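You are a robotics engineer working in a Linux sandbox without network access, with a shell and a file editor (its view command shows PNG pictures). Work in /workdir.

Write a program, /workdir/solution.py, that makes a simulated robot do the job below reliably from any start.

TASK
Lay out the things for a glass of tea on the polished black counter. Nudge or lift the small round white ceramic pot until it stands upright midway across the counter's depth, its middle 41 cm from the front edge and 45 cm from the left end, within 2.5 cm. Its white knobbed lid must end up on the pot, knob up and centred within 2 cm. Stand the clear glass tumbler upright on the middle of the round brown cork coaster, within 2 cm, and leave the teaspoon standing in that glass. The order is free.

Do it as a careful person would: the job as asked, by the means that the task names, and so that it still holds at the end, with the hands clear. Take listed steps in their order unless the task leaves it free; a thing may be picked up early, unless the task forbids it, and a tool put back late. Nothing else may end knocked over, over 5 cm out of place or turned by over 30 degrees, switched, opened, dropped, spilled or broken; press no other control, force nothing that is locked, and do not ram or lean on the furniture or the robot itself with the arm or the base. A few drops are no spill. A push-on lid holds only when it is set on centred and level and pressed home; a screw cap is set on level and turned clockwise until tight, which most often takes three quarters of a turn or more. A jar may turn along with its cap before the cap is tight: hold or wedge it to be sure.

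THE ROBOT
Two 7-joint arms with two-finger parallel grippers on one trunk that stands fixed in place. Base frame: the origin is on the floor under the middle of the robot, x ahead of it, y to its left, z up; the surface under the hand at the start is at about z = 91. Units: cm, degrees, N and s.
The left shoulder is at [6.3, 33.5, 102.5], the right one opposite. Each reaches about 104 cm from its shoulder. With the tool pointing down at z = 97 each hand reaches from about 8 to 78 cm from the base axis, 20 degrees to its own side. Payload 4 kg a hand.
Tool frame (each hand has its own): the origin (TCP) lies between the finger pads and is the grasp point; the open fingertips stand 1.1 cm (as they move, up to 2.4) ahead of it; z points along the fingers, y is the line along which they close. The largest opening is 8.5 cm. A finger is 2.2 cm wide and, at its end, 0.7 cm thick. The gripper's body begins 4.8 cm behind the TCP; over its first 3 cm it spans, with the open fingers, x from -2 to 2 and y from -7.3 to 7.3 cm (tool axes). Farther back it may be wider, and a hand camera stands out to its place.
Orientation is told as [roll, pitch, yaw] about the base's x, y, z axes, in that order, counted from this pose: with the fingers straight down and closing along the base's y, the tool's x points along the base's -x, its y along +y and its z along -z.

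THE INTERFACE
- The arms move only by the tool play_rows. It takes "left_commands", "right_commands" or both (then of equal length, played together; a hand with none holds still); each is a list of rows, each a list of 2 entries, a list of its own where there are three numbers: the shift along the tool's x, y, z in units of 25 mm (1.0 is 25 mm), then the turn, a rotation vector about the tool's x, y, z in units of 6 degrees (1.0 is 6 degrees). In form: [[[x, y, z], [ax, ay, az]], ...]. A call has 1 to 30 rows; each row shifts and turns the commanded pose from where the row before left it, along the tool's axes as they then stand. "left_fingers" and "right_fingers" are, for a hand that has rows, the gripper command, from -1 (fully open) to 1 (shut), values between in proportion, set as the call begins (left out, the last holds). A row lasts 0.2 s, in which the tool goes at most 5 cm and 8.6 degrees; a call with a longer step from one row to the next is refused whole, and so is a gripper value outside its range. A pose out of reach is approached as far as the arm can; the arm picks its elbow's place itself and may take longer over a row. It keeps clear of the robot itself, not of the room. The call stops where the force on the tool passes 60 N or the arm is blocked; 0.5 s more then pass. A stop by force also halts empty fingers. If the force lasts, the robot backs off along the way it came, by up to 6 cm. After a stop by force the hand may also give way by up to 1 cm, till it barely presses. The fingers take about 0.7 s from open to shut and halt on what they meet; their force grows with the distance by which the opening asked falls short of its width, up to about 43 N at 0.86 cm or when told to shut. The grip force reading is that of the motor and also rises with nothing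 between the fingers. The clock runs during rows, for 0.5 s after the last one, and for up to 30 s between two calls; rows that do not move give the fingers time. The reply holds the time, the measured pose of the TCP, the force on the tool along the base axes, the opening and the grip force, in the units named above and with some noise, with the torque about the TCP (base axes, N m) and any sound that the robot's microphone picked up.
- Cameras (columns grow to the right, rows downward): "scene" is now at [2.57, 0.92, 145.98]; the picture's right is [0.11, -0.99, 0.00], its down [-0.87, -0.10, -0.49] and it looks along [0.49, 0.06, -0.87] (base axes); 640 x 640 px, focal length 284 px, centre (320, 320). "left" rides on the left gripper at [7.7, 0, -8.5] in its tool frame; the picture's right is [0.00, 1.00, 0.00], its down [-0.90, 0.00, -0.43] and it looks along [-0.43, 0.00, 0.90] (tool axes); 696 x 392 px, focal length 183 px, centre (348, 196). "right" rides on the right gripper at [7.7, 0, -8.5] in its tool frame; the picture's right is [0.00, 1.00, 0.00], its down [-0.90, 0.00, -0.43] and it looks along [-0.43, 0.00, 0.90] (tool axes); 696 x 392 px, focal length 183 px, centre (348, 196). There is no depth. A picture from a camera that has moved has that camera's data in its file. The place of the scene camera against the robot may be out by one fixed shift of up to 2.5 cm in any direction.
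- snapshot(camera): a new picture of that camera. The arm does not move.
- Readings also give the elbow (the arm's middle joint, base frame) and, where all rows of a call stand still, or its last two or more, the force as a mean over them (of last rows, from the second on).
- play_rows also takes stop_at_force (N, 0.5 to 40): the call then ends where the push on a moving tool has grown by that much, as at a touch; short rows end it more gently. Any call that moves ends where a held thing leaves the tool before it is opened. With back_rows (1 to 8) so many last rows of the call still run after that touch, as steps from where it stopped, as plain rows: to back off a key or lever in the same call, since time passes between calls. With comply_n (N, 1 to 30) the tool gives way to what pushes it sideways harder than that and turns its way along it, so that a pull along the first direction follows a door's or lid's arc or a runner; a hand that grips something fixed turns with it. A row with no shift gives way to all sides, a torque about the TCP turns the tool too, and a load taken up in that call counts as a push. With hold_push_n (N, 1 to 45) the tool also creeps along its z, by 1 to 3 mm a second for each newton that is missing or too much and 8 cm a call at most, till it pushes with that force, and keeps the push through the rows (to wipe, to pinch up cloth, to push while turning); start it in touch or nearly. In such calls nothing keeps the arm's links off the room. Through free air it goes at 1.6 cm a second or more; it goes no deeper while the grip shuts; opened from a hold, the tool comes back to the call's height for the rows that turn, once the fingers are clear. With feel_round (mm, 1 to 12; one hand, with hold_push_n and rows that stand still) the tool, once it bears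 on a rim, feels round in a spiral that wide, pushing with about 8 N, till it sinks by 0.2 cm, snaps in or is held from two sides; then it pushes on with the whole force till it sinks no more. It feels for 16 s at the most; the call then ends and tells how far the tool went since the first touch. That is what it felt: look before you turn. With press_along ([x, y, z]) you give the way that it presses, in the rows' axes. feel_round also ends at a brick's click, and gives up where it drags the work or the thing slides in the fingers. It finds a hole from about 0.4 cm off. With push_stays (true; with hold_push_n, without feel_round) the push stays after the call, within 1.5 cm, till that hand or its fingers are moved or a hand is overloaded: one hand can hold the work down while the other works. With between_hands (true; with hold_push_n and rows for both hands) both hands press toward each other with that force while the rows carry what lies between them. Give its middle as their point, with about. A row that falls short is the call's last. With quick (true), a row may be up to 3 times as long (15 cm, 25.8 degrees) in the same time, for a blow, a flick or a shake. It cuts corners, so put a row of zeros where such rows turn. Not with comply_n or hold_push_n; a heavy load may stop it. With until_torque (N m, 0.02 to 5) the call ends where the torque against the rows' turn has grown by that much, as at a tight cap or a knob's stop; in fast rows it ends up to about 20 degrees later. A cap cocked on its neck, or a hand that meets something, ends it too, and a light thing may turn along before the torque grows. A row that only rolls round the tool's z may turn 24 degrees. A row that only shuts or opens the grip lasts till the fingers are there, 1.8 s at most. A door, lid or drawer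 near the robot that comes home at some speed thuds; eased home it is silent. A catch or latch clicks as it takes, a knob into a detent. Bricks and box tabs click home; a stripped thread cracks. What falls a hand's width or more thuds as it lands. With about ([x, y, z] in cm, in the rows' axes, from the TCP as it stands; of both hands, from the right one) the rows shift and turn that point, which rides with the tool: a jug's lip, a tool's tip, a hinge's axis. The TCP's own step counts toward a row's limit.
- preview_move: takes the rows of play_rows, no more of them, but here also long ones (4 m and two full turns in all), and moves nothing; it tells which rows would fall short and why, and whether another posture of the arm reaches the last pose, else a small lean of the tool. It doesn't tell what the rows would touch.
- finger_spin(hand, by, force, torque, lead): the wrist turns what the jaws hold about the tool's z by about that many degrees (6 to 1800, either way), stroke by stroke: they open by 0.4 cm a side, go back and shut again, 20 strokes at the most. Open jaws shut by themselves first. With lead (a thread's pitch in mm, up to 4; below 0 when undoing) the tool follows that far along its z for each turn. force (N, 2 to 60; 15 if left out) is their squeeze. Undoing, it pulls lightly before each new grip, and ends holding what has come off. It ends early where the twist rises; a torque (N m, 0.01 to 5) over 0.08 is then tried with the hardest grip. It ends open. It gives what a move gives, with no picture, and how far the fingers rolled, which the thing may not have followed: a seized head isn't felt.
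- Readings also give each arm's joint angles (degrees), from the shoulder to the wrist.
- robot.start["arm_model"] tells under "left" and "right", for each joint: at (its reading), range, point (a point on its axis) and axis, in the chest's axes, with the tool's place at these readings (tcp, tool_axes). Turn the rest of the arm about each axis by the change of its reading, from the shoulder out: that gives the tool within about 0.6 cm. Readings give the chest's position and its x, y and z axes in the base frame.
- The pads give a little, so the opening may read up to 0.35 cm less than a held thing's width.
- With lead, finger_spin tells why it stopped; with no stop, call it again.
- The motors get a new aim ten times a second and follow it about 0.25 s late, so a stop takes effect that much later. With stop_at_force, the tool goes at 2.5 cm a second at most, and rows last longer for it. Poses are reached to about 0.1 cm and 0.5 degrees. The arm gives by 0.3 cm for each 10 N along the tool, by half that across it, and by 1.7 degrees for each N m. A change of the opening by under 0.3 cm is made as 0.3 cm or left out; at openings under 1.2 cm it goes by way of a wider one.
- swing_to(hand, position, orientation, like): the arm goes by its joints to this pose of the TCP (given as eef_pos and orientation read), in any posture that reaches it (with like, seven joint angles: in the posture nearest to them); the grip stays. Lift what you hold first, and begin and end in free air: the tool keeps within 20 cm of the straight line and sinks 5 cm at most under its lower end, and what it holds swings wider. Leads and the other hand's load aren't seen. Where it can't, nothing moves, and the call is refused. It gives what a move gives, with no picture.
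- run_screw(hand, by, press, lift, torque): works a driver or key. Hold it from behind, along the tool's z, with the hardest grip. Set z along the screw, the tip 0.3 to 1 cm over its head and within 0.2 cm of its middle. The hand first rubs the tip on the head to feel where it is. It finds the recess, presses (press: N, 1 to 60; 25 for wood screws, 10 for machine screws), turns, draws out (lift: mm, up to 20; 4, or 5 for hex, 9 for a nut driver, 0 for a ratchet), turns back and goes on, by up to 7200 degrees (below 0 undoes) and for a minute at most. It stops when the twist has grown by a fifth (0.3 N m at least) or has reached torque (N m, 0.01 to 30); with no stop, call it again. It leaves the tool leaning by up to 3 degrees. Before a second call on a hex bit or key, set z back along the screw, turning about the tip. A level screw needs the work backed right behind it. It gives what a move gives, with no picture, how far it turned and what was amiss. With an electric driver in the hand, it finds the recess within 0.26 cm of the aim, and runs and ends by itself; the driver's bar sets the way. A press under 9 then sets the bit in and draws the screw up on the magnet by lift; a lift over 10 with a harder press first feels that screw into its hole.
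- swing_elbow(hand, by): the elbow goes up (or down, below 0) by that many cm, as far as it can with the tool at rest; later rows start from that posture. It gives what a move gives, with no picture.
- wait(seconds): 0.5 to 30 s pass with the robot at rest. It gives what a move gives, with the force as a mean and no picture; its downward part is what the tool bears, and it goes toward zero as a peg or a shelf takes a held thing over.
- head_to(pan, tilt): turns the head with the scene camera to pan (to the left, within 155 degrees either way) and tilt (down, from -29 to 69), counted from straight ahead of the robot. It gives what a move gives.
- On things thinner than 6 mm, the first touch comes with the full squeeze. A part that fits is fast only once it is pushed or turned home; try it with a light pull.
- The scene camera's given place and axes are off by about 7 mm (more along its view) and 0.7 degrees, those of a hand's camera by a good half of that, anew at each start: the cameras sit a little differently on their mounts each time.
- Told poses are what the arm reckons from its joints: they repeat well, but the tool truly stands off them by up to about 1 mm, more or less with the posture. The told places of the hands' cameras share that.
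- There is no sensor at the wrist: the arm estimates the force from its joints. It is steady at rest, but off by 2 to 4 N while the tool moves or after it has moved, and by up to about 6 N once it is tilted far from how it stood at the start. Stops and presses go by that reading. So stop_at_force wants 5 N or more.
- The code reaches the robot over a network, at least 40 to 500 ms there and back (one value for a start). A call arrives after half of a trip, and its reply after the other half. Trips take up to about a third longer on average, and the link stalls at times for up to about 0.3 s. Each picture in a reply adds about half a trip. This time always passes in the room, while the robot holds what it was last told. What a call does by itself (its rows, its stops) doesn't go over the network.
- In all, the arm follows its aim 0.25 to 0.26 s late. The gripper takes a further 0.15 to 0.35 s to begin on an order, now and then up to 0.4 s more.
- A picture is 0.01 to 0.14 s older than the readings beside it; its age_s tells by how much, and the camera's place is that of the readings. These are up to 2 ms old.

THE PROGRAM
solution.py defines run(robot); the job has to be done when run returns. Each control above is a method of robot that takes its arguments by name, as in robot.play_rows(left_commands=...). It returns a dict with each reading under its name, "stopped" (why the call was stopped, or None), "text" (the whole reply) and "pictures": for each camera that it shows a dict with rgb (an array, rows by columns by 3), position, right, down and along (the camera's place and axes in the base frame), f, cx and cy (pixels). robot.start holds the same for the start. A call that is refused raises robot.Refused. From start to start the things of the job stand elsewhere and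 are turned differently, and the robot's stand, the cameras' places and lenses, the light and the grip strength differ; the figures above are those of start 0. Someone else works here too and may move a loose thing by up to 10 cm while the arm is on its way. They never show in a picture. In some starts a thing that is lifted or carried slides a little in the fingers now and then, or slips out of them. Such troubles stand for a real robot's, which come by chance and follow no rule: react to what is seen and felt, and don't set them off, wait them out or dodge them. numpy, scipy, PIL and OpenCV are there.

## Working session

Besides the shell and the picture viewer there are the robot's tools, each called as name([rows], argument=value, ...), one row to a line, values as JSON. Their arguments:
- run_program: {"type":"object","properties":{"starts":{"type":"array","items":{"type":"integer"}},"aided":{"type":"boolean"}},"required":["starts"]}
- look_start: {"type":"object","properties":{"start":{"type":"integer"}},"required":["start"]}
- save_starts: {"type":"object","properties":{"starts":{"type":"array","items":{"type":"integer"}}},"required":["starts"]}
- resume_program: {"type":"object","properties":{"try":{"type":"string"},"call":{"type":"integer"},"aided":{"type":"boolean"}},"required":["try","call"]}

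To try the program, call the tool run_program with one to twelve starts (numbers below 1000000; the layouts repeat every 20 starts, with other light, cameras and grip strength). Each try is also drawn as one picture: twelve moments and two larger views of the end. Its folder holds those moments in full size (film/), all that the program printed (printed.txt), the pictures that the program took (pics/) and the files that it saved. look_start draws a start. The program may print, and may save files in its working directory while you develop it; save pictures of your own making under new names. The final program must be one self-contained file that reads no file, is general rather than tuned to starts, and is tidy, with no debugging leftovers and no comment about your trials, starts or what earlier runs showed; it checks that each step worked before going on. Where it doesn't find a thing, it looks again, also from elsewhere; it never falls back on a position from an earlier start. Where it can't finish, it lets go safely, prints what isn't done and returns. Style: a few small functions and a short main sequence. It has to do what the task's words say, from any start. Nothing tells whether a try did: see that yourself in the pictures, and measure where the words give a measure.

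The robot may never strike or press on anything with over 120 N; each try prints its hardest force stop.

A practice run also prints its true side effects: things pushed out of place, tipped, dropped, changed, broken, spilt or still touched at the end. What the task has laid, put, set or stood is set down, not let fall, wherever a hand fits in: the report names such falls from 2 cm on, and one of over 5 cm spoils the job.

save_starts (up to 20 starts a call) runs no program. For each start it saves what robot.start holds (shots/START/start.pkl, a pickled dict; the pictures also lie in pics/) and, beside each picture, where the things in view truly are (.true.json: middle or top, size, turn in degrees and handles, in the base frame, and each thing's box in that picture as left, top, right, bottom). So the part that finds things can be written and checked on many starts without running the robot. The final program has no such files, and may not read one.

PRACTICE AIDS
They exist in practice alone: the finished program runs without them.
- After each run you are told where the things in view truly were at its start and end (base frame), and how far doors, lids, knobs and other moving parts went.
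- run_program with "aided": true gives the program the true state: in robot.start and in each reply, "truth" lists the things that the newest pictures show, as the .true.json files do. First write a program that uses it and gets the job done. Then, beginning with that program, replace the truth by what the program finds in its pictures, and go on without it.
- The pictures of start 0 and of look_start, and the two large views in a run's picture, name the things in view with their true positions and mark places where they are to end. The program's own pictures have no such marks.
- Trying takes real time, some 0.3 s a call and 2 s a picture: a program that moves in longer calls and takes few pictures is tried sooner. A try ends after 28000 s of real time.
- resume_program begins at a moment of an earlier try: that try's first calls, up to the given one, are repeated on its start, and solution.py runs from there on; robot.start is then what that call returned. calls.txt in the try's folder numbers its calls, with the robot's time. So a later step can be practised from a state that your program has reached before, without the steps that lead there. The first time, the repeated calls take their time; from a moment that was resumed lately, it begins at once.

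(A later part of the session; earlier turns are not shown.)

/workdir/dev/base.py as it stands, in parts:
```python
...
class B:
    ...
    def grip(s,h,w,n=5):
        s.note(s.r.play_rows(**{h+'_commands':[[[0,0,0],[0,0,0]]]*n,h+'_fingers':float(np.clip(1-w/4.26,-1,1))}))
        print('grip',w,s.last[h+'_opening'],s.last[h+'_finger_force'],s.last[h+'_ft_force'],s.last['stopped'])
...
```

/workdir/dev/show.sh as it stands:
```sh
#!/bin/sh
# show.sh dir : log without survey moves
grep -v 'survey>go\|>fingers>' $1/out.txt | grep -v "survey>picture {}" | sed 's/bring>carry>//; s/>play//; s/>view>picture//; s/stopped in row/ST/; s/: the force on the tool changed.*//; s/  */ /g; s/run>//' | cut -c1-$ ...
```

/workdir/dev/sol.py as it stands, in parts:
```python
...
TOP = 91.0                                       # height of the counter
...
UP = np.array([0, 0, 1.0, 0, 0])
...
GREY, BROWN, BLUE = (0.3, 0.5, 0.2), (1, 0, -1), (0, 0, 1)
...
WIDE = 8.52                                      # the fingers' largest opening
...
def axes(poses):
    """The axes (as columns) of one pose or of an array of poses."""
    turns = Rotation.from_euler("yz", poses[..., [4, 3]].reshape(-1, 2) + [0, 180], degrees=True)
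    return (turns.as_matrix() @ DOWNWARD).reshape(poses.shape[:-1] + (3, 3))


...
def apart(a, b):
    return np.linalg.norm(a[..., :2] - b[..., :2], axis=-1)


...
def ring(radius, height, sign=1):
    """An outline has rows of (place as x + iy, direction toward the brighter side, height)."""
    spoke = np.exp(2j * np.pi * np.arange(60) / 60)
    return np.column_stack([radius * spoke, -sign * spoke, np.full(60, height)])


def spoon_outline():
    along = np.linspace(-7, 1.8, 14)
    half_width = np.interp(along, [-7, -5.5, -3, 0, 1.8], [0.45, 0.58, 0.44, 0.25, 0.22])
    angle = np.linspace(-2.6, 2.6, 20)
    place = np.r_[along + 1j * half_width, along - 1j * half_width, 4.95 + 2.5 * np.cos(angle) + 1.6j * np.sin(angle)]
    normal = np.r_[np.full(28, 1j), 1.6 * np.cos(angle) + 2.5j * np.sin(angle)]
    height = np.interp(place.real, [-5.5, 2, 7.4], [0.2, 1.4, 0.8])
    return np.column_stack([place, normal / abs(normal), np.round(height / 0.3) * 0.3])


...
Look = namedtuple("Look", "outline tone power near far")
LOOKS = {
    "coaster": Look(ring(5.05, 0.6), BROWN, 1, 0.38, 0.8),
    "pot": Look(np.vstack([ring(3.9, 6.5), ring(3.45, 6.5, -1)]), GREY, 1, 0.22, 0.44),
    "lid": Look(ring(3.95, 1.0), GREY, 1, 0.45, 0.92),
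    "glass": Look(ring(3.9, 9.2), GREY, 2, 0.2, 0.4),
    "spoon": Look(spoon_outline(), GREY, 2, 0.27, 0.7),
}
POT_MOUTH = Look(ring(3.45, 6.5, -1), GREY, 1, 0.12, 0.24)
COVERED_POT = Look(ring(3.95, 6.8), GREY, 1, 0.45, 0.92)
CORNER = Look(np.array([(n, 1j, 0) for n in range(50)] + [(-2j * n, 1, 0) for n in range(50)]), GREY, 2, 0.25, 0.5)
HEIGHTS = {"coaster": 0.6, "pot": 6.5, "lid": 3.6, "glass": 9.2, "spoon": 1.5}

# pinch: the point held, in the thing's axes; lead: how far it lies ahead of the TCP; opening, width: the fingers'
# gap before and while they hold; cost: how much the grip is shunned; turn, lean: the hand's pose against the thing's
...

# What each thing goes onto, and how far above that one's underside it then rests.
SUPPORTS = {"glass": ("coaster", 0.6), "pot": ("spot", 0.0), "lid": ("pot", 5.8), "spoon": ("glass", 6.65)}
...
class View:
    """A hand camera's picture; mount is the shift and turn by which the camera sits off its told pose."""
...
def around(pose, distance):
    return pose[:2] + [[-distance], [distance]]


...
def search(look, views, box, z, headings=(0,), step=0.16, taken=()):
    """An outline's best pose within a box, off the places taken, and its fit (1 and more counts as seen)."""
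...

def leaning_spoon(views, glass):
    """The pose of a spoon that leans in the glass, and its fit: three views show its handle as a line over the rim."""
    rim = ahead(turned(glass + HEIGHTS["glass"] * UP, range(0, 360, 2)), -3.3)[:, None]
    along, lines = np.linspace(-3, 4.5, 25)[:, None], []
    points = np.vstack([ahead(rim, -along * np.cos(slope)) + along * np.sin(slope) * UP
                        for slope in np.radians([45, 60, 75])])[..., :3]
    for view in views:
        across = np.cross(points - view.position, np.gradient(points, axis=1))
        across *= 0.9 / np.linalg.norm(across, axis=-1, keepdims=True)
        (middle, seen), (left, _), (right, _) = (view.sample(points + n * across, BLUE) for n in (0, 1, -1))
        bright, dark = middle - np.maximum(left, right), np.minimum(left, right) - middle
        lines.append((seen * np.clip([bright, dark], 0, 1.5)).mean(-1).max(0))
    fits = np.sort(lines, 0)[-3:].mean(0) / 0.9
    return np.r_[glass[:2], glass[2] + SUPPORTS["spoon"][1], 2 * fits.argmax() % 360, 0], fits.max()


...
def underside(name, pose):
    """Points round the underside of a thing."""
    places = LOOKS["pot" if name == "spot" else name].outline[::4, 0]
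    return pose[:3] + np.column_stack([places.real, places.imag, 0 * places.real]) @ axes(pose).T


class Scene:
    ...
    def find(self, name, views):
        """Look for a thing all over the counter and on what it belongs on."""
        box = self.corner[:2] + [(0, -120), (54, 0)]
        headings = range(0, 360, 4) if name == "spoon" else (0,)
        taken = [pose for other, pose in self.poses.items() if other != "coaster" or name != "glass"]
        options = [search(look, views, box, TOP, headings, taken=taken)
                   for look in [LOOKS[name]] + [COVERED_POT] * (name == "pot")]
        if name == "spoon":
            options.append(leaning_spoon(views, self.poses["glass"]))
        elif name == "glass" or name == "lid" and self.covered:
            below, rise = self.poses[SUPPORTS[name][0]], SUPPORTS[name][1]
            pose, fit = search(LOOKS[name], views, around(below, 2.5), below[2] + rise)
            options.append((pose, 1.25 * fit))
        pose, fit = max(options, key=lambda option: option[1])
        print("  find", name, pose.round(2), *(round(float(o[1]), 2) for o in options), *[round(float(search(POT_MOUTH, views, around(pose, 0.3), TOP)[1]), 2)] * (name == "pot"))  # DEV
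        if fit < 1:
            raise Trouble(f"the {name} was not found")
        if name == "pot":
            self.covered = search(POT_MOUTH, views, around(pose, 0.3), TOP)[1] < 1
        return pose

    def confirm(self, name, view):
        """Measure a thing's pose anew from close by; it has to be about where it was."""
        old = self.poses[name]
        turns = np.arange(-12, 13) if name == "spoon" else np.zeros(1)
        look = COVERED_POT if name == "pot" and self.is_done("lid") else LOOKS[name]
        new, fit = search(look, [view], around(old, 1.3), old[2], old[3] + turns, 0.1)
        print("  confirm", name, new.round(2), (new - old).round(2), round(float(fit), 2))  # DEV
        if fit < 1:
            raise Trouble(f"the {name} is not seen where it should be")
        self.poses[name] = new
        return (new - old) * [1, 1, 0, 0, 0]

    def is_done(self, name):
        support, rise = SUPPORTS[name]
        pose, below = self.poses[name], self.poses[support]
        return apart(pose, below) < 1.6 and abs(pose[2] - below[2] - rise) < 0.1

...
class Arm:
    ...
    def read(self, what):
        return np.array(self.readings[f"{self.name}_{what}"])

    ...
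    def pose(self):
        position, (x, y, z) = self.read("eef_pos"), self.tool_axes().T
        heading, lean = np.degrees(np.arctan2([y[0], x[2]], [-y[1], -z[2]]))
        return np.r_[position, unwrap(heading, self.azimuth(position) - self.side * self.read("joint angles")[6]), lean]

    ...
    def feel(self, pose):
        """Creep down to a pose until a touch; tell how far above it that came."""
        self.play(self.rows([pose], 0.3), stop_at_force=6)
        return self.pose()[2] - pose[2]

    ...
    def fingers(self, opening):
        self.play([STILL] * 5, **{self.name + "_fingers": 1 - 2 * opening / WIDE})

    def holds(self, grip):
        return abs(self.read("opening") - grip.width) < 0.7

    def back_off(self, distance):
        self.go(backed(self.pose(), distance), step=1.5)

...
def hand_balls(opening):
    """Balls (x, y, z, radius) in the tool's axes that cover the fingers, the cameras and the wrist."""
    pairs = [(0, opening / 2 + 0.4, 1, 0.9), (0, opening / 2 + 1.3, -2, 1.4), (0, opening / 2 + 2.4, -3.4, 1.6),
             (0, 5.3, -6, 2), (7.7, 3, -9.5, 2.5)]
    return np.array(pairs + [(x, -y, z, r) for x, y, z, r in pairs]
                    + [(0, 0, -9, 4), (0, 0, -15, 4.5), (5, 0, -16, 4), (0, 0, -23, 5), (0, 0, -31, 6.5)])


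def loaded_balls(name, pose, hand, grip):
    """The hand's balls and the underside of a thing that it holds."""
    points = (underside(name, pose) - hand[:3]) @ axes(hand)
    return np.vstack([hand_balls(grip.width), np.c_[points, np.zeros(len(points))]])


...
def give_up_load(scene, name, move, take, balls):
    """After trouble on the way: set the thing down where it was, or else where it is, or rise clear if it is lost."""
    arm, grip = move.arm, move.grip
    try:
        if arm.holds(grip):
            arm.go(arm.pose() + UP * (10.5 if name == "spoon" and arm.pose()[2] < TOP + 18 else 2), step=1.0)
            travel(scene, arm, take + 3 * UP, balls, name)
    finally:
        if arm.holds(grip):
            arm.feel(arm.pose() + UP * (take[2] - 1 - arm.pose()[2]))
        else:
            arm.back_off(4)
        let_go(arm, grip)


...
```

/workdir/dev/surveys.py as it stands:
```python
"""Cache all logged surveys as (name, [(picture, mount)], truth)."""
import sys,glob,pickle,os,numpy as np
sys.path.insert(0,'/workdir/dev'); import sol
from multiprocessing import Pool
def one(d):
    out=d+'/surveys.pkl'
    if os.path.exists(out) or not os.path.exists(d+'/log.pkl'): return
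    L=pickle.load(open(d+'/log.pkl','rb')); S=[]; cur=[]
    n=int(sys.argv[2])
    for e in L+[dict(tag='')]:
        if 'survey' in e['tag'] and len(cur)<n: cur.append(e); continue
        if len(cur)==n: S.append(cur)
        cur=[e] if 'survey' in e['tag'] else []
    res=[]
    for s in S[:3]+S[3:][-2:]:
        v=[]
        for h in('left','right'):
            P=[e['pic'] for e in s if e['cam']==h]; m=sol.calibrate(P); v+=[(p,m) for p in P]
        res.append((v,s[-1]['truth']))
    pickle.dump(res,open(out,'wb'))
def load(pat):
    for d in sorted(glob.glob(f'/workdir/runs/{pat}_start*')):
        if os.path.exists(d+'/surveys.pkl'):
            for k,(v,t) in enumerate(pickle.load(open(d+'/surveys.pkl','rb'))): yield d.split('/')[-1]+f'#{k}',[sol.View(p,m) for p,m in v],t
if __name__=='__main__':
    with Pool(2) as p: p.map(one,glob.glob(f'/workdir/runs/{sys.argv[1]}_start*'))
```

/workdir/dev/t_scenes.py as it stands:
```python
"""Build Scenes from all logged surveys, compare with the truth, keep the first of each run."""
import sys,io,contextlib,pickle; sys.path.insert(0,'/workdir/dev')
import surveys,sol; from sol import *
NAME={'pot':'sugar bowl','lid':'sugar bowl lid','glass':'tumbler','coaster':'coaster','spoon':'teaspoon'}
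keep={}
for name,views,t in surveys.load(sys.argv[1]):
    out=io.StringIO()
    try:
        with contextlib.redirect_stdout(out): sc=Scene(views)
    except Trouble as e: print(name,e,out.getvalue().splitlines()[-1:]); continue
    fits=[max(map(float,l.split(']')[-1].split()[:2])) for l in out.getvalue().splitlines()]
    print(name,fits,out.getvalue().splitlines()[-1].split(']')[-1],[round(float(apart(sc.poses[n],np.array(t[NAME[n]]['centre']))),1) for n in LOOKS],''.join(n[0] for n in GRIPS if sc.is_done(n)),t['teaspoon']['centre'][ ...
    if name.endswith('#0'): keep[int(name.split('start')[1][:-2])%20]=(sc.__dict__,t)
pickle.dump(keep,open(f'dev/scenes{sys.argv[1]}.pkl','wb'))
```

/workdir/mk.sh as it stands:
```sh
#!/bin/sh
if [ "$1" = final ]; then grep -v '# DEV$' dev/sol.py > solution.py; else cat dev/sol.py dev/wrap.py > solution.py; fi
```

```bash
cd /workdir && python3 - <<'E'
s=open('dev/sol.py').read()
def rep(a,b,n=1):
    global s
    assert s.count(a)==n,(a,s.count(a))
    s=s.replace(a,b)
rep('def spoon_outline():\n','def spoon_outline(heights):\n    """The spoon\'s outline, given the heights of its handle, neck and tip."""\n')
rep('[-5.5, 2, 7.4], [0.2, 1.4, 0.8])','[-5.5, 2, 7.4], heights)')
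i=s.index('LOOKS = {'); j=s.index('CORNER = Look')
s=s[:i]+'''LOOKS = {
    "coaster": [Look(ring(5.05, 0.6), BROWN, 1, 0.38, 0.8)],
    "pot": [Look(np.vstack([ring(3.9, 6.5), ring(3.45, 6.5, -1)]), GREY, 1, 0.22, 0.44),
            Look(ring(3.95, 6.8), GREY, 1, 0.45, 0.92)],                   # with its lid on
    "lid": [Look(ring(3.95, 1.0), GREY, 1, 0.45, 0.92)],
    "glass": [Look(ring(3.9, 9.2), GREY, 2, 0.2, 0.4)],
    "spoon": [Look(spoon_outline([0.2, 1.4, 0.8]), GREY, 2, 0.27, 0.7),
              Look(spoon_outline([1.5, 0.5, 0.3]), GREY, 2, 0.27, 0.7)],   # upside down
}
POT_MOUTH = Look(ring(3.45, 6.5, -1), GREY, 1, 0.12, 0.24)
'''+s[j:]
rep('''def leaning_spoon(''','''def recognise(name, *where, **options):
    """Search for a thing by each of its looks and keep the best."""
    return max((search(look, *where, **options) for look in LOOKS[name]), key=lambda result: result[1])


def leaning_spoon(''')
rep('LOOKS["pot" if name == "spot" else name].outline','LOOKS["pot" if name == "spot" else name][0].outline')
rep('''        options = [search(look, views, box, TOP, headings, taken=taken)
                   for look in [LOOKS[name]] + [COVERED_POT] * (name == "pot")]
''','''        options = [recognise(name, views, box, TOP, headings, taken=taken)]
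''')
rep('search(LOOKS[name], views, around(below, 2.5)','recognise(name, views, around(below, 2.5)')
rep('''        look = COVERED_POT if name == "pot" and self.is_done("lid") else LOOKS[name]
        new, fit = search(look, [view],''','''        new, fit = recognise(name, [view],''')
i=s.index('# pinch: the point held'); j=s.index('# What each thing goes onto')
s=s[:i]+'''# pinch: the point held, in the thing's axes; lead: how far it lies ahead of the TCP; opening: the fingers' gap before;
# widths: its range while they hold; cost: how much the grip is shunned; turn, lean: the hand's against the thing's
Grip = namedtuple("Grip", "pinch lead opening widths cost turn lean")
UPRIGHT = list(itertools.product([0], [0, 10, 20, 30]))
LENGTHWISE = list(itertools.product([180, 0], [25, 15, 0, -15]))
GRIPS = {
    "glass": [Grip((0, 0, -9.1), -0.9, WIDE, (7.2, 8.5), 0, *way) for way in UPRIGHT],
    "pot": [Grip((0, 0, -6.2), 0.5, WIDE, (7.1, 8.5), 0, *way) for way in UPRIGHT],
    "lid": [Grip((0, 0, -2.9), 1.75, 4.0, (1.3, 2.6), 0, *way) for way in UPRIGHT],
    "spoon": [Grip((-3.2, 0, -0.6), 1.8, 3.0, (0.2, 1.5), 0, *way) for way in LENGTHWISE]    # by the handle
           + [Grip((4.9, 0, -0.6), 1.8, 4.8, (0.2, 3.9), 20, *way) for way in LENGTHWISE],   # by the bowl, if hemmed in
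}

'''+s[j:]
rep('''        return abs(self.read("opening") - grip.width) < 0.7
''','''        return grip.widths[0] < self.read("opening") < grip.widths[1]

    def is_empty(self):
        self.fingers(0)
        return self.read("opening") <= 0.2
''')
rep('hand_balls(grip.width)','hand_balls(np.mean(grip.widths))')
rep('''        if arm.holds(grip):
            arm.feel(arm.pose() + UP * (take[2] - 1 - arm.pose()[2]))
        else:
            arm.back_off(4)
''','''        if arm.is_empty():
            arm.back_off(4)
        else:
            arm.feel(arm.pose() + UP * (take[2] - 1 - arm.pose()[2]))
''')
open('dev/sol.py','w').write(s)
E
awk 'length>120 && !/# DEV$/' dev/sol.py; cat dev/t_close.py
```

```text
import sys,glob,pickle; sys.path.insert(0,'/workdir/dev')
import surveys, sol, numpy as np
from sol import *
import os
if not os.path.exists('dev/close.pkl'):
  out=[]
  for d in sorted(glob.glob('runs/01[023]_start*')):
    L=pickle.load(open(d+'/log.pkl','rb')); n=8 if '010' in d else 10
    S=[e for e in L if 'survey' in e['tag']][:n]; M={h:calibrate([e['pic'] for e in S if e['cam']==h]) for h in('left','right')}
    txt=open(d+'/out.txt').read().splitlines()
    for i,l in enumerate(txt[:-1]):
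        if l.startswith('  pic') and txt[i+1].startswith('  confirm'):
            k=int(l.split()[1]); out.append((d[5:]+':%d'%k,txt[i+1].split()[1],L[k]['tag'],L[k]['pic'],M[L[k]['cam']],L[k]['truth']))
  pickle.dump(out,open('dev/close.pkl','wb'))
D=pickle.load(open('dev/close.pkl','rb'))
NAME={'pot':'sugar bowl','lid':'sugar bowl lid','glass':'tumbler','coaster':'coaster','spoon':'teaspoon'}
H={'pot':3.2,'lid':1.8,'glass':4.6,'coaster':.3,'spoon':.8}
rng=np.random.default_rng(0)
for name in sys.argv[1:]:
  for step in(0.12,0.1):
    pos=[];neg=[]
    for tag,n,t,p,m,T in D:
        if n!=name or name=='glass' and 'place' in t and '010' in tag: continue
        t=T[NAME[n]]; c=np.r_[t['centre'][:2],t['centre'][2]-H[n],t['yaw'] if n=='spoon' else 0,0]; v=View(p,m)
        turns=np.arange(-4,5)*3 if n=='spoon' else np.zeros(1)
        new,fit=search(LOOKS[n],[v],around(c+np.r_[rng.normal(size=2)*.2,0,0,0],1.3),c[2],c[3]+turns,step); pos.append((round(float(fit),2),round(float(apart(new,c)),2),tag))
        for k in range(4):
            a=rng.uniform(0,6.28); e=c+np.r_[np.cos(a),np.sin(a),0,0,0]*rng.uniform(3,8)
            new,fit=search(LOOKS[n],[v],around(e,1.3),c[2],c[3]+turns,step)
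            neg.append(round(float(fit),2))
    print(name,step,len(pos),[p[0] for p in sorted(pos)[:6]],np.median([p[0] for p in pos]),'err',sorted((p[1],p[2]) for p in pos)[-2:],'false',sorted(neg)[-3:],np.mean(np.array(neg)>1).round(3))
```

```bash
cd /workdir && sed -i 's/search(LOOKS\[n\],/recognise(n,/g; s/for step in(0.12,0.1)/for step in(0.1,)/' dev/t_close.py && (python3 dev/t_close.py pot spoon > /tmp/a.txt 2>&1 & python3 dev/t_scenes.py 017 > /tmp/b.txt 2>&1; wait; cat /tmp/a.txt /tmp/b.txt)
```

```text
pot 0.1 65 [2.26, 2.32, 2.38, 2.39, 2.4, 2.4] 2.85 err [(0.34, '012_start52:16'), (1.08, '010_start41:14')] false [0.72, 0.76, 0.77] 0.0
spoon 0.1 187 [1.13, 1.15, 1.15, 1.18, 1.18, 1.22] 1.73 err [(1.22, '012_start52:43'), (1.36, '010_start42:38')] false [1.34, 1.36, 1.5] 0.063
017_start81#0 [2.76, 3.48, 1.65, 1.55, 1.61]  1.61 0.8 [0.1, 0.0, 0.1, 0.1, 0.3]  91.8
017_start81#1 [2.81, 3.74, 1.57, 2.21, 1.69]  1.69 0.61 [0.1, 0.0, 0.0, 0.1, 0.3]  91.8
017_start81#2 [2.54, 1.65, 2.08, 2.96, 1.25]  1.25 0.65 [0.1, 0.1, 0.1, 0.0, 0.4] gpl 91.8
017_start81#3 [2.52, 1.44, 1.8, 2.08, 1.67]  0.78 1.67 [0.1, 0.1, 0.1, 0.1, 1.7] gpls 98.7
017_start82#0 [2.5, 4.87, 2.19, 2.03, 1.75]  1.75 0.67 [0.1, 0.1, 0.1, 0.1, 0.1]  91.8
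017_start82#1 [2.31, 1.73, 2.13, 1.78, 1.55]  0.86 1.55 [0.2, 0.2, 0.1, 0.0, 1.7] gpls 98.7
017_start84#0 [2.95, 5.49, 1.77, 2.33, 1.66]  1.66 0.6 [0.0, 0.0, 0.0, 0.1, 0.1]  91.8
017_start84#1 [2.65, 1.81, 2.23, 2.59, 1.64]  0.78 1.64 [0.0, 0.1, 0.1, 0.1, 1.6] gpls 98.7
017_start87#0 [2.46, 5.75, 2.02, 1.84, 1.55]  1.55 0.97 [0.1, 0.1, 0.1, 0.1, 0.0]  91.8
017_start87#1 [2.55, 5.71, 1.91, 2.43, 1.47]  1.47 0.61 [0.1, 0.1, 0.1, 0.2, 0.1]  91.8
017_start87#2 [2.21, 1.9, 2.38, 2.46, 1.2]  1.2 0.72 [0.1, 0.1, 0.1, 0.2, 0.1] gpl 92.0
017_start87#3 [2.26, 1.8, 2.28, 2.19, 1.43]  1.43 0.81 [0.1, 0.1, 0.1, 0.2, 0.2] gpl 92.0
017_start87#4 [2.13, 1.91, 2.38, 2.42, 1.14]  1.14 0.87 [0.1, 0.1, 0.1, 0.2, 0.1] gpl 92.0
017_start89#0 [2.58, 5.61, 1.71, 2.5, 1.77]  1.77 0.64 [0.1, 0.2, 0.2, 0.2, 0.1]  91.8
017_start89#1 [2.15, 1.88, 2.32, 1.39, 1.67]  0.86 1.67 [0.2, 0.2, 0.2, 0.0, 1.6] gpls 98.7
017_start92#0 [2.64, 5.34, 2.28, 2.42, 1.22]  1.22 0.7 [0.1, 0.1, 0.1, 0.1, 0.1]  91.8
017_start92#1 [2.28, 1.61, 2.01, 2.08, 1.4]  0.69 1.4 [0.2, 0.1, 0.2, 0.1, 1.5] gpls 98.7
017_start94#0 [1.68, 5.49, 2.19, 1.85, 1.65]  1.65 0.99 [0.2, 0.1, 0.0, 0.1, 0.2]  91.8
017_start94#1 [1.93, 1.54, 1.92, 1.27, 1.84]  1.84 0.53 [0.2, 0.1, 0.1, 0.2, 0.1] gpl 91.8
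017_start94#2 [1.91, 1.58, 1.98, 1.57, 1.8]  1.8 0.55 [0.2, 0.1, 0.1, 0.1, 0.0] gpl 91.8
017_start94#3 [1.84, 1.41, 1.77, 1.01, 1.67]  0.8 1.67 [0.2, 0.1, 0.1, 0.2, 1.8] gpls 98.7
017_start96#0 [2.45, 5.77, 2.33, 2.4, 1.88]  1.88 0.79 [0.2, 0.1, 0.1, 0.1, 0.1]  91.8
017_start96#1 [2.33, 5.93, 1.58, 2.33, 1.85]  1.85 0.59 [0.3, 0.2, 0.1, 0.2, 0.1] g 91.8
017_start96#2 [2.26, 1.64, 2.03, 2.17, 1.67]  0.84 1.67 [0.2, 0.1, 0.1, 0.1, 1.7] gpls 98.7
017_start98#0 [2.65, 4.81, 2.35, 2.2, 1.35]  1.35 0.68 [0.1, 0.1, 0.0, 0.0, 0.1]  91.8
017_start98#1 [2.47, 1.78, 2.21, 1.87, 1.67]  0.83 1.67 [0.2, 0.1, 0.1, 0.1, 1.7] gpls 98.7
017_start99#0 [2.55, 4.61, 2.35, 1.69, 1.42]  1.42 0.73 [0.1, 0.1, 0.0, 0.1, 0.3]  91.8
017_start99#1 [2.52, 4.64, 2.37, 1.57, 1.56]  1.56 0.71 [0.1, 0.1, 0.0, 0.2, 0.4]  91.8
017_start99#2 [2.38, 1.62, 2.01, 1.69, 1.67]  0.79 1.67 [0.1, 0.1, 0.1, 0.1, 1.6] gpls 98.7
```

```bash
cd /workdir && cat > dev/t_close2.py <<'E'
import sys,pickle; sys.path.insert(0,'/workdir/dev')
from sol import *
D=pickle.load(open('dev/close.pkl','rb'))
NAME={'pot':'sugar bowl','spoon':'teaspoon'}; H={'pot':3.2,'spoon':.8}
cnt=0
for tag,n,tg,p,m,T in D:
    if n not in NAME: continue
    t=T[NAME[n]]; c=np.r_[t['centre'][:2],91,t['yaw'] if n=='spoon' else 0,0]; v=View(p,m)
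    turns=np.arange(-4,5)*3 if n=='spoon' else np.zeros(1)
    R=[search(l,[v],around(c,1.3),91,c[3]+turns,0.1) for l in LOOKS[n]]
    def e(new): d=(new-c)[:3]@axes(c); return f"along {d[0]:.2f} across {d[1]:.2f} h {new[3]-c[3]:.0f}"
    if R[1][1]>R[0][1] or apart(R[0][0],c)>0.7: print(tag,n,tg[-22:],t['tilt'],*[f"| {f:.2f} {e(new)}" for new,f in R])
E
python3 dev/t_close2.py
```

```text
010_start40:47 spoon arry>pick>view>picture 5 | 1.97 along 0.88 across -0.08 h 0 | 1.59 along 1.31 across 0.00 h 0
010_start41:14 pot arry>pick>view>picture 0 | 2.41 along 1.08 across -0.19 h 0 | 1.00 along 1.20 across -0.04 h 0
010_start42:29 spoon arry>pick>view>picture 18 | 1.44 along 0.78 across -0.15 h 0 | 1.39 along 0.72 across -0.06 h 0
010_start42:38 spoon arry>pick>view>picture 18 | 1.29 along 0.56 across -0.03 h 0 | 1.31 along 1.43 across 0.12 h -3
012_start52:43 spoon arry>pick>view>picture 18 | 1.69 along 0.29 across -0.03 h 0 | 1.72 along 1.17 across 0.04 h 0
012_start58:35 spoon arry>pick>view>picture 13 | 1.79 along 0.01 across -0.04 h 3 | 1.80 along 0.64 across -0.07 h 3
013_start42:34 spoon arry>pick>view>picture 13 | 1.45 along 0.15 across -0.26 h 3 | 1.46 along 0.98 across -0.23 h 0
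013_start42:35 spoon ide>carry>view>picture 13 | 1.45 along 0.39 across -0.19 h 0 | 1.46 along 1.25 across -0.24 h 0
013_start42:37 spoon ide>carry>view>picture 13 | 1.31 along 0.21 across -0.22 h 3 | 1.34 along 1.06 across -0.25 h 0
013_start42:53 spoon ide>carry>view>picture 13 | 1.75 along -0.12 across 0.18 h 0 | 1.80 along -0.14 across 0.13 h 0
013_start42:54 spoon arry>pick>view>picture 13 | 1.77 along 0.06 across 0.15 h 0 | 1.78 along -0.02 across 0.14 h 0
013_start42:55 spoon ide>carry>view>picture 13 | 1.96 along 0.10 across 0.14 h 0 | 1.96 along 0.12 across 0.12 h 0
013_start42:60 spoon arry>pick>view>picture 13 | 1.76 along 0.01 across 0.17 h 0 | 1.77 along 0.08 across 0.15 h 0
013_start42:61 spoon ide>carry>view>picture 13 | 1.87 along 0.12 across 0.16 h 0 | 1.97 along 0.12 across 0.14 h 0
013_start46:55 spoon arry>pick>view>picture 18 | 1.52 along -0.07 across 0.03 h 0 | 1.56 along 0.01 across 0.04 h 0
013_start46:66 spoon arry>pick>view>picture 18 | 1.26 along 0.03 across 0.10 h 0 | 1.33 along 0.01 across 0.08 h 0
013_start46:77 spoon arry>pick>view>picture 18 | 1.11 along -0.09 across -0.06 h 0 | 1.15 along -0.13 across -0.01 h 0
013_start46:88 spoon arry>pick>view>picture 18 | 1.56 along 0.01 across 0.04 h 0 | 1.61 along -0.00 across 0.02 h 0
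013_start46:99 spoon arry>pick>view>picture 18 | 1.26 along -0.09 across 0.04 h 0 | 1.27 along -0.14 across -0.02 h 0
013_start46:110 spoon arry>pick>view>picture 18 | 1.24 along -0.14 across -0.07 h 0 | 1.25 along -0.09 across -0.02 h 0
013_start46:112 spoon arry>pick>view>picture 13 | 1.09 along 0.18 across -0.28 h -3 | 1.26 along 0.05 across 0.19 h 6
013_start50:53 spoon ide>carry>view>picture 18 | 1.36 along 0.17 across 0.10 h 0 | 1.43 along 0.99 across 0.15 h 0
013_start50:56 spoon arry>pick>view>picture 18 | 1.36 along 0.31 across 0.12 h -3 | 1.42 along 1.09 across 0.11 h 0
013_start50:68 spoon arry>pick>view>picture 13 | 1.31 along 0.09 across -0.09 h 3 | 1.33 along 1.06 across -0.13 h 0
013_start50:69 spoon ide>carry>view>picture 13 | 1.54 along 0.10 across -0.06 h 0 | 1.59 along 0.87 across -0.12 h 0
013_start51:20 spoon ide>carry>view>picture 18 | 1.32 along 0.12 across -0.16 h 0 | 1.40 along -0.06 across -0.14 h 0
013_start51:21 spoon arry>pick>view>picture 18 | 1.28 along -0.03 across -0.21 h 0 | 1.32 along -0.04 across -0.10 h 0
013_start51:22 spoon ide>carry>view>picture 18 | 1.44 along 0.11 across -0.12 h 0 | 1.49 along -0.07 across -0.12 h 0
013_start51:23 spoon arry>pick>view>picture 18 | 1.38 along 0.06 across -0.06 h 0 | 1.49 along 0.08 across -0.05 h 0
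013_start51:24 spoon ide>carry>view>picture 18 | 1.81 along -0.02 across -0.03 h 0 | 1.83 along -0.04 across -0.04 h 0
013_start51:27 spoon arry>pick>view>picture 18 | 1.34 along 0.05 across -0.17 h 0 | 1.41 along -0.06 across -0.12 h 0
013_start51:29 spoon arry>pick>view>picture 18 | 1.41 along 0.12 across -0.14 h 0 | 1.51 along 0.13 across -0.13 h 0
013_start51:40 spoon arry>pick>view>picture 13 | 1.42 along 0.05 across -0.12 h 0 | 1.51 along -0.02 across -0.11 h 0
013_start51:41 spoon ide>carry>view>picture 18 | 1.12 along 0.07 across -0.16 h 0 | 1.13 along -0.04 across -0.06 h 0
013_start51:52 spoon arry>pick>view>picture 18 | 1.32 along 0.04 across -0.12 h 0 | 1.38 along -0.04 across -0.08 h 0
013_start51:53 spoon ide>carry>view>picture 18 | 1.43 along 0.16 across -0.07 h 0 | 1.47 along -0.10 across -0.06 h 0
013_start51:54 spoon arry>pick>view>picture 18 | 1.39 along 0.07 across -0.06 h 0 | 1.49 along 0.07 across -0.04 h 0
013_start51:66 spoon ide>carry>view>picture 18 | 1.32 along 0.13 across -0.12 h 0 | 1.46 along -0.06 across -0.14 h 0
013_start51:67 spoon arry>pick>view>picture 18 | 1.46 along 0.09 across -0.12 h 0 | 1.53 along 0.06 across -0.07 h 0
013_start51:68 spoon ide>carry>view>picture 18 | 1.34 along 0.26 across -0.13 h 0 | 1.39 along 0.00 across -0.09 h 0
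013_start51:69 spoon arry>pick>view>picture 18 | 1.47 along 0.18 across -0.09 h 0 | 1.55 along 0.18 across -0.11 h 0
```

```bash
cd /workdir && sed -i 's/Look(spoon_outline(\[1.5, 0.5, 0.3\]), GREY, 2, 0.27, 0.7)/Look(spoon_outline([1.5, 0.5, 0.3]), GREY, 2, 0.31, 0.7)/' dev/sol.py && python3 dev/t_close2.py && ./mk.sh && python3 -m py_compile solution.py
```

```text
010_start40:47 spoon arry>pick>view>picture 5 | 1.97 along 0.88 across -0.08 h 0 | 1.38 along 1.31 across 0.00 h 0
010_start41:14 pot arry>pick>view>picture 0 | 2.41 along 1.08 across -0.19 h 0 | 1.00 along 1.20 across -0.04 h 0
010_start42:29 spoon arry>pick>view>picture 18 | 1.44 along 0.78 across -0.15 h 0 | 1.21 along 0.72 across -0.06 h 0
013_start46:112 spoon arry>pick>view>picture 13 | 1.09 along 0.18 across -0.28 h -3 | 1.10 along 0.05 across 0.19 h 6
```

resume_program(try="017_start87", call=116, aided=true)

```text
start 87: the program ran to its end; ended at 382 s after 76 calls; force stops 0; side effects: none; picture: runs/022_start87/film.png
truly, at the start (base frame, cm): sugar bowl middle [51.5, 14.2, 94.2], turned -17.0 degrees; granite counter top [62.0, -40.0, 91.0], turned -90.0 degrees; sugar bowl lid middle [28.1, 15.6, 92.8], turned -179.0 degrees; tumbler middle [35.5, -12.9, 95.6], turned -120.0 degrees; coaster middle [33.2, -28.5, 91.3], turned -35.0 degrees; teaspoon middle [29.7, 35.1, 91.8], turned -149.0 degrees; glass top [35.5, -12.9, 92.2], turned -120.0 degrees; grinder dial middle [70.2, -16.9, 98.2], turned to 0.0 degrees (shut 0.0, open 144.0); mortar middle [49.2, 36.0, 95.5], turned -90.0 degrees; grinder jar middle [76.9, -11.1, 110.9], turned 115.0 degrees; grinder jar lid middle [77.9, -13.3, 117.2], turned 115.0 degrees; mixer grinder middle [77.9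, -13.3, 98.8], turned -65.0 degrees; kettle switch middle [74.3, -34.8, 94.8], turned to 0.0 degrees (shut 0.0, open 14.0); pestle middle [51.2, 47.5, 92.9], turned -2.0 degrees; top drawer middle [47.2, 24.0, 77.9], slid to 0.0 (shut 0.0, open 47.5)
truly, at the end (base frame, cm): sugar bowl middle [64.3, 9.5, 94.2], turned -32.0 degrees; granite counter top [62.0, -40.0, 91.0], turned -90.0 degrees; sugar bowl lid middle [64.3, 9.5, 98.6], turned -164.0 degrees; tumbler middle [33.1, -28.5, 96.2], turned -136.0 degrees; coaster middle [33.2, -28.5, 91.3], turned -35.0 degrees; teaspoon middle [32.5, -30.1, 98.7], turned 77.0 degrees; glass top [33.1, -28.5, 92.8], turned -136.0 degrees; mortar middle [49.2, 36.0, 95.5], turned -90.0 degrees; pestle middle [51.2, 47.5, 92.9], turned -2.0 degrees; top drawer middle [47.2, 24.0, 77.9], slid to 0.0 (shut 0.0, open 47.5); grinder dial middle [70.2, -16.9, 98.2], turned to 0.0 degrees (shut 0.0, open 144.0); kettle switch middle [74.3, -34.8, 94.8], turned to 0.0 degrees (shut 0.0, open 14.0); grinder jar lid middle [77.9, -13.3, 117.2], turned 115.0 degrees
truly, parts that move: grinder dial turns from 0 (shut) to 144 (open) degrees: 0 at the start, 0 to 0 on the way, 0 at the end; kettle switch turns from 0 (shut) to 14 (open) degrees: 0 at the start, 0 to 0 on the way, 0 at the end; top drawer slides from 0 (shut) to 475 (open) mm: 0 at the start, 0 to 0 on the way, 0 at the end; kettle lid turns from 0 (shut) to 82 (open) degrees: -0 at the start, -0 to -0 on the way, -0 at the end; left counter cupboard door turns from 0 (shut) to 108 (open) degrees: 0 at the start, 0 to 0 on the way, 0 at the end; second drawer slides from 0 (shut) to 475 (open) mm: 0 at the start, 0 to 0 on the way, 0 at the end
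All is laid out.
```

```bash
cd /workdir && dev/show.sh runs/022_start87 200 | grep -v "find coaster\|find pot\|find lid\|find glass\|way \[" | head -70
```

```text
 pic 1 l survey>picture {' bowl': ([64.3, 9.5, 94.2], 0), 'l lid': ([64.3, 9.5, 98.6], 0), 'mbler': ([33.1, -28.5, 96.2], 0), 'aster': ([33.2, -28.5, 91.3], 0), 'spoon': ([39.8, -24.0, 91.8], 18)}
 find spoon [ 39.74 -24.13 91. 92. 0. ] 1.72 0.78
 plan spoon glass 1049.3 right (20, 0, 15) [ 39.7 -24.1 91. 92. 0. ] [ 32.8 -27.6 100.6 285. -75. ]
 plan spoon None 26.0 left (20, 180, -15) [ 39.7 -24.1 91. 92. 0. ] [ 36.3 16. 91. 150. 0. ]
 [275] r bring>set_aside>carry>park>travel>go>order n=10 p=[32.03, -62.05, 118.14] q3=42.1 q67=[100.2, 27.3] ely=-36.41 F=[-3.7, -0.6, -0.1] o=8.51 
 [281] l bring>set_aside>carry>pick>travel>go>order n=16 p=[39.55, -18.77, 98.35] q3=-18.3 q67=[62.3, 30.2] ely=16.11 F=[-1.8, -0.6, 1.6] o=4.8 
 pic 11 l bring>set_aside>carry>pick {}
 confirm spoon [ 39.81 -24.02 91. 93. 0. ] [0.07 0.11 0. 1. 0. ] 1.78
 [283] l bring>set_aside>carry>pick>go>order n=1 p=[39.59, -18.65, 96.86] q3=-18.0 q67=[59.5, 29.5] ely=16.0 F=[-2.3, 0.1, 0.4] o=4.8 
 [286] l bring>set_aside>carry>pick>feel>order n=12 p=[39.46, -18.57, 93.36] q3=-17.8 q67=[54.2, 29.5] ely=15.4 F=[-2.4, 0.0, 1.1] o=4.8 
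 [287] l bring>set_aside>carry>pick>go>order n=1 p=[39.46, -18.58, 93.47] q3=-17.8 q67=[54.3, 29.5] ely=15.41 F=[-2.4, 0.0, 0.9] o=4.8 
 [291] l bring>set_aside>carry>place>go>order n=4 p=[39.45, -18.67, 96.5] q3=-18.0 q67=[59.7, 29.2] ely=15.81 F=[-1.3, 0.4, -0.3] o=3.07 
 [296] l bring>set_aside>carry>place>travel>go>order n=22 p=[31.51, 18.66, 96.2] q3=-0.2 q67=[39.3, 0.6] ely=35.62 F=[-1.2, -1.5, 0.8] o=3.07 
 [297] l bring>set_aside>carry>place>go>order n=1 p=[31.67, 18.72, 96.34] q3=0.8 q67=[39.9, 2.6] ely=35.5 F=[-1.2, -1.0, -0.2] o=3.07 
 [298] l bring>set_aside>carry>place>go>order n=2 p=[31.62, 18.72, 95.3] q3=0.6 q67=[37.0, 2.8] ely=35.31 F=[-0.7, 0.1, 0.6] o=3.07 
 [301] l bring>set_aside>carry>place>feel>order n=10 p=[31.72, 18.62, 93.58] q3=0.1 q67=[33.0, 1.5] ely=34.4 F=[-1.3, -0.3, 0.9] o=3.07 ST 8 (left hand)
 short 0.24
 [304] l bring>set_aside>carry>let_go>back_off>go>order n=5 p=[30.11, 19.58, 100.36] q3=-0.2 q67=[49.7, 1.7] ely=37.7 F=[-1.4, 0.1, 0.7] o=4.83 
 pic 12 l bring>set_aside>carry {'spoon': ([36.5, 16.0, 91.8], 18)}
 confirm spoon [ 36.49 16. 91. 151. 0. ] [ 0.18 -0. 0. 1. 0. ] 1.98
 plan spoon glass 10.8 left (0, 180, 15) [ 36.5 16. 91. 151. 0. ] [ 32.8 -29.8 100.6 75. -75. ]
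 [310] l pick>travel>go>order n=7 p=[39.66, 14.14, 98.37] q3=0.1 q67=[81.8, 0.1] ely=24.91 F=[-1.2, 0.6, 0.6] o=2.96 
 pic 13 l pick {}
 confirm spoon [ 36.3 16.19 91. 149. 0. ] [-0.19 0.19 0. -2. 0. ] 1.84
 [311] l pick>go>order n=1 p=[39.48, 14.35, 96.82] q3=-0.3 q67=[79.2, 1.3] ely=24.59 F=[-1.7, 0.4, 0.4] o=2.96 
 [315] l pick>feel>order n=12 p=[39.49, 14.28, 93.55] q3=-0.5 q67=[73.5, 1.5] ely=24.11 F=[-1.8, 0.2, 4.2] o=2.96 
 [316] l pick>go>order n=1 p=[39.49, 14.28, 93.55] q3=-0.5 q67=[73.5, 1.5] ely=24.11 F=[-1.6, 0.1, 2.6] o=2.96 
 [320] l place>go>order n=4 p=[39.46, 14.36, 96.55] q3=-0.6 q67=[78.1, 1.5] ely=24.8 F=[-0.5, -0.5, -1.7] o=0.88 
 [326] l place>travel>go>order n=24 p=[36.35, -16.96, 114.6] q3=-28.5 q67=[79.1, 48.1] ely=22.31 F=[-2.6, 0.9, -0.2] o=0.88 
 pic 14 l place {'spoon': ([36.6, -15.4, 111.0], 44)}
 confirm glass [ 33.17 -28.71 91.6 0. 0. ] [ 0.12 -0.01 0. 0. 0. ] 2.31
 [328] l place>go>order n=6 p=[33.18, -28.52, 114.74] q3=-46.0 q67=[39.7, 73.5] ely=25.6 F=[-1.2, -0.3, 0.7] o=0.88 
 swing left [25.11, 23.5, 138.68]
 [330] l place>go>order n=1 p=[33.24, -28.48, 113.7] q3=-31.1 q67=[42.8, 84.5] ely=23.59 F=[-1.2, -1.2, 1.6] o=0.83 
 [337] l place>feel>order n=30 p=[33.18, -28.62, 104.97] q3=-35.3 q67=[33.2, 98.4] ely=22.71 F=[-3.1, -0.1, 0.6] o=0.83 
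 [339] l place>feel>order n=4 p=[33.25, -28.65, 103.82] q3=-36.2 q67=[31.9, 100.4] ely=22.6 F=[-2.4, 0.0, 3.3] o=0.83 
 short -0.88
 swing left [25.9, 19.08, 136.91]
 [345] l let_go>back_off>go>order n=5 p=[34.8, -22.72, 107.34] q3=-15.1 q67=[48.7, 107.1] ely=23.28 F=[-3.4, 0.7, 0.7] o=3.01 
 [349] l survey>travel>go>order n=16 p=[43.18, 25.02, 118.04] q3=7.7 q67=[99.3, 78.1] ely=31.39 F=[-2.2, 0.6, 0.1] o=3.01 
 pic 15 l survey>picture {'spoon': ([32.5, -30.1, 98.7], 55)}
 [356] r survey>travel>go>order n=19 p=[43.42, -33.12, 118.12] q3=10.3 q67=[98.9, 90.0] ely=-32.69 F=[-1.0, -1.4, -0.6] o=8.51 
 find spoon [ 33.04 -28.64 98.25 74. 0. ] 0.81 1.63
All is laid out.
```

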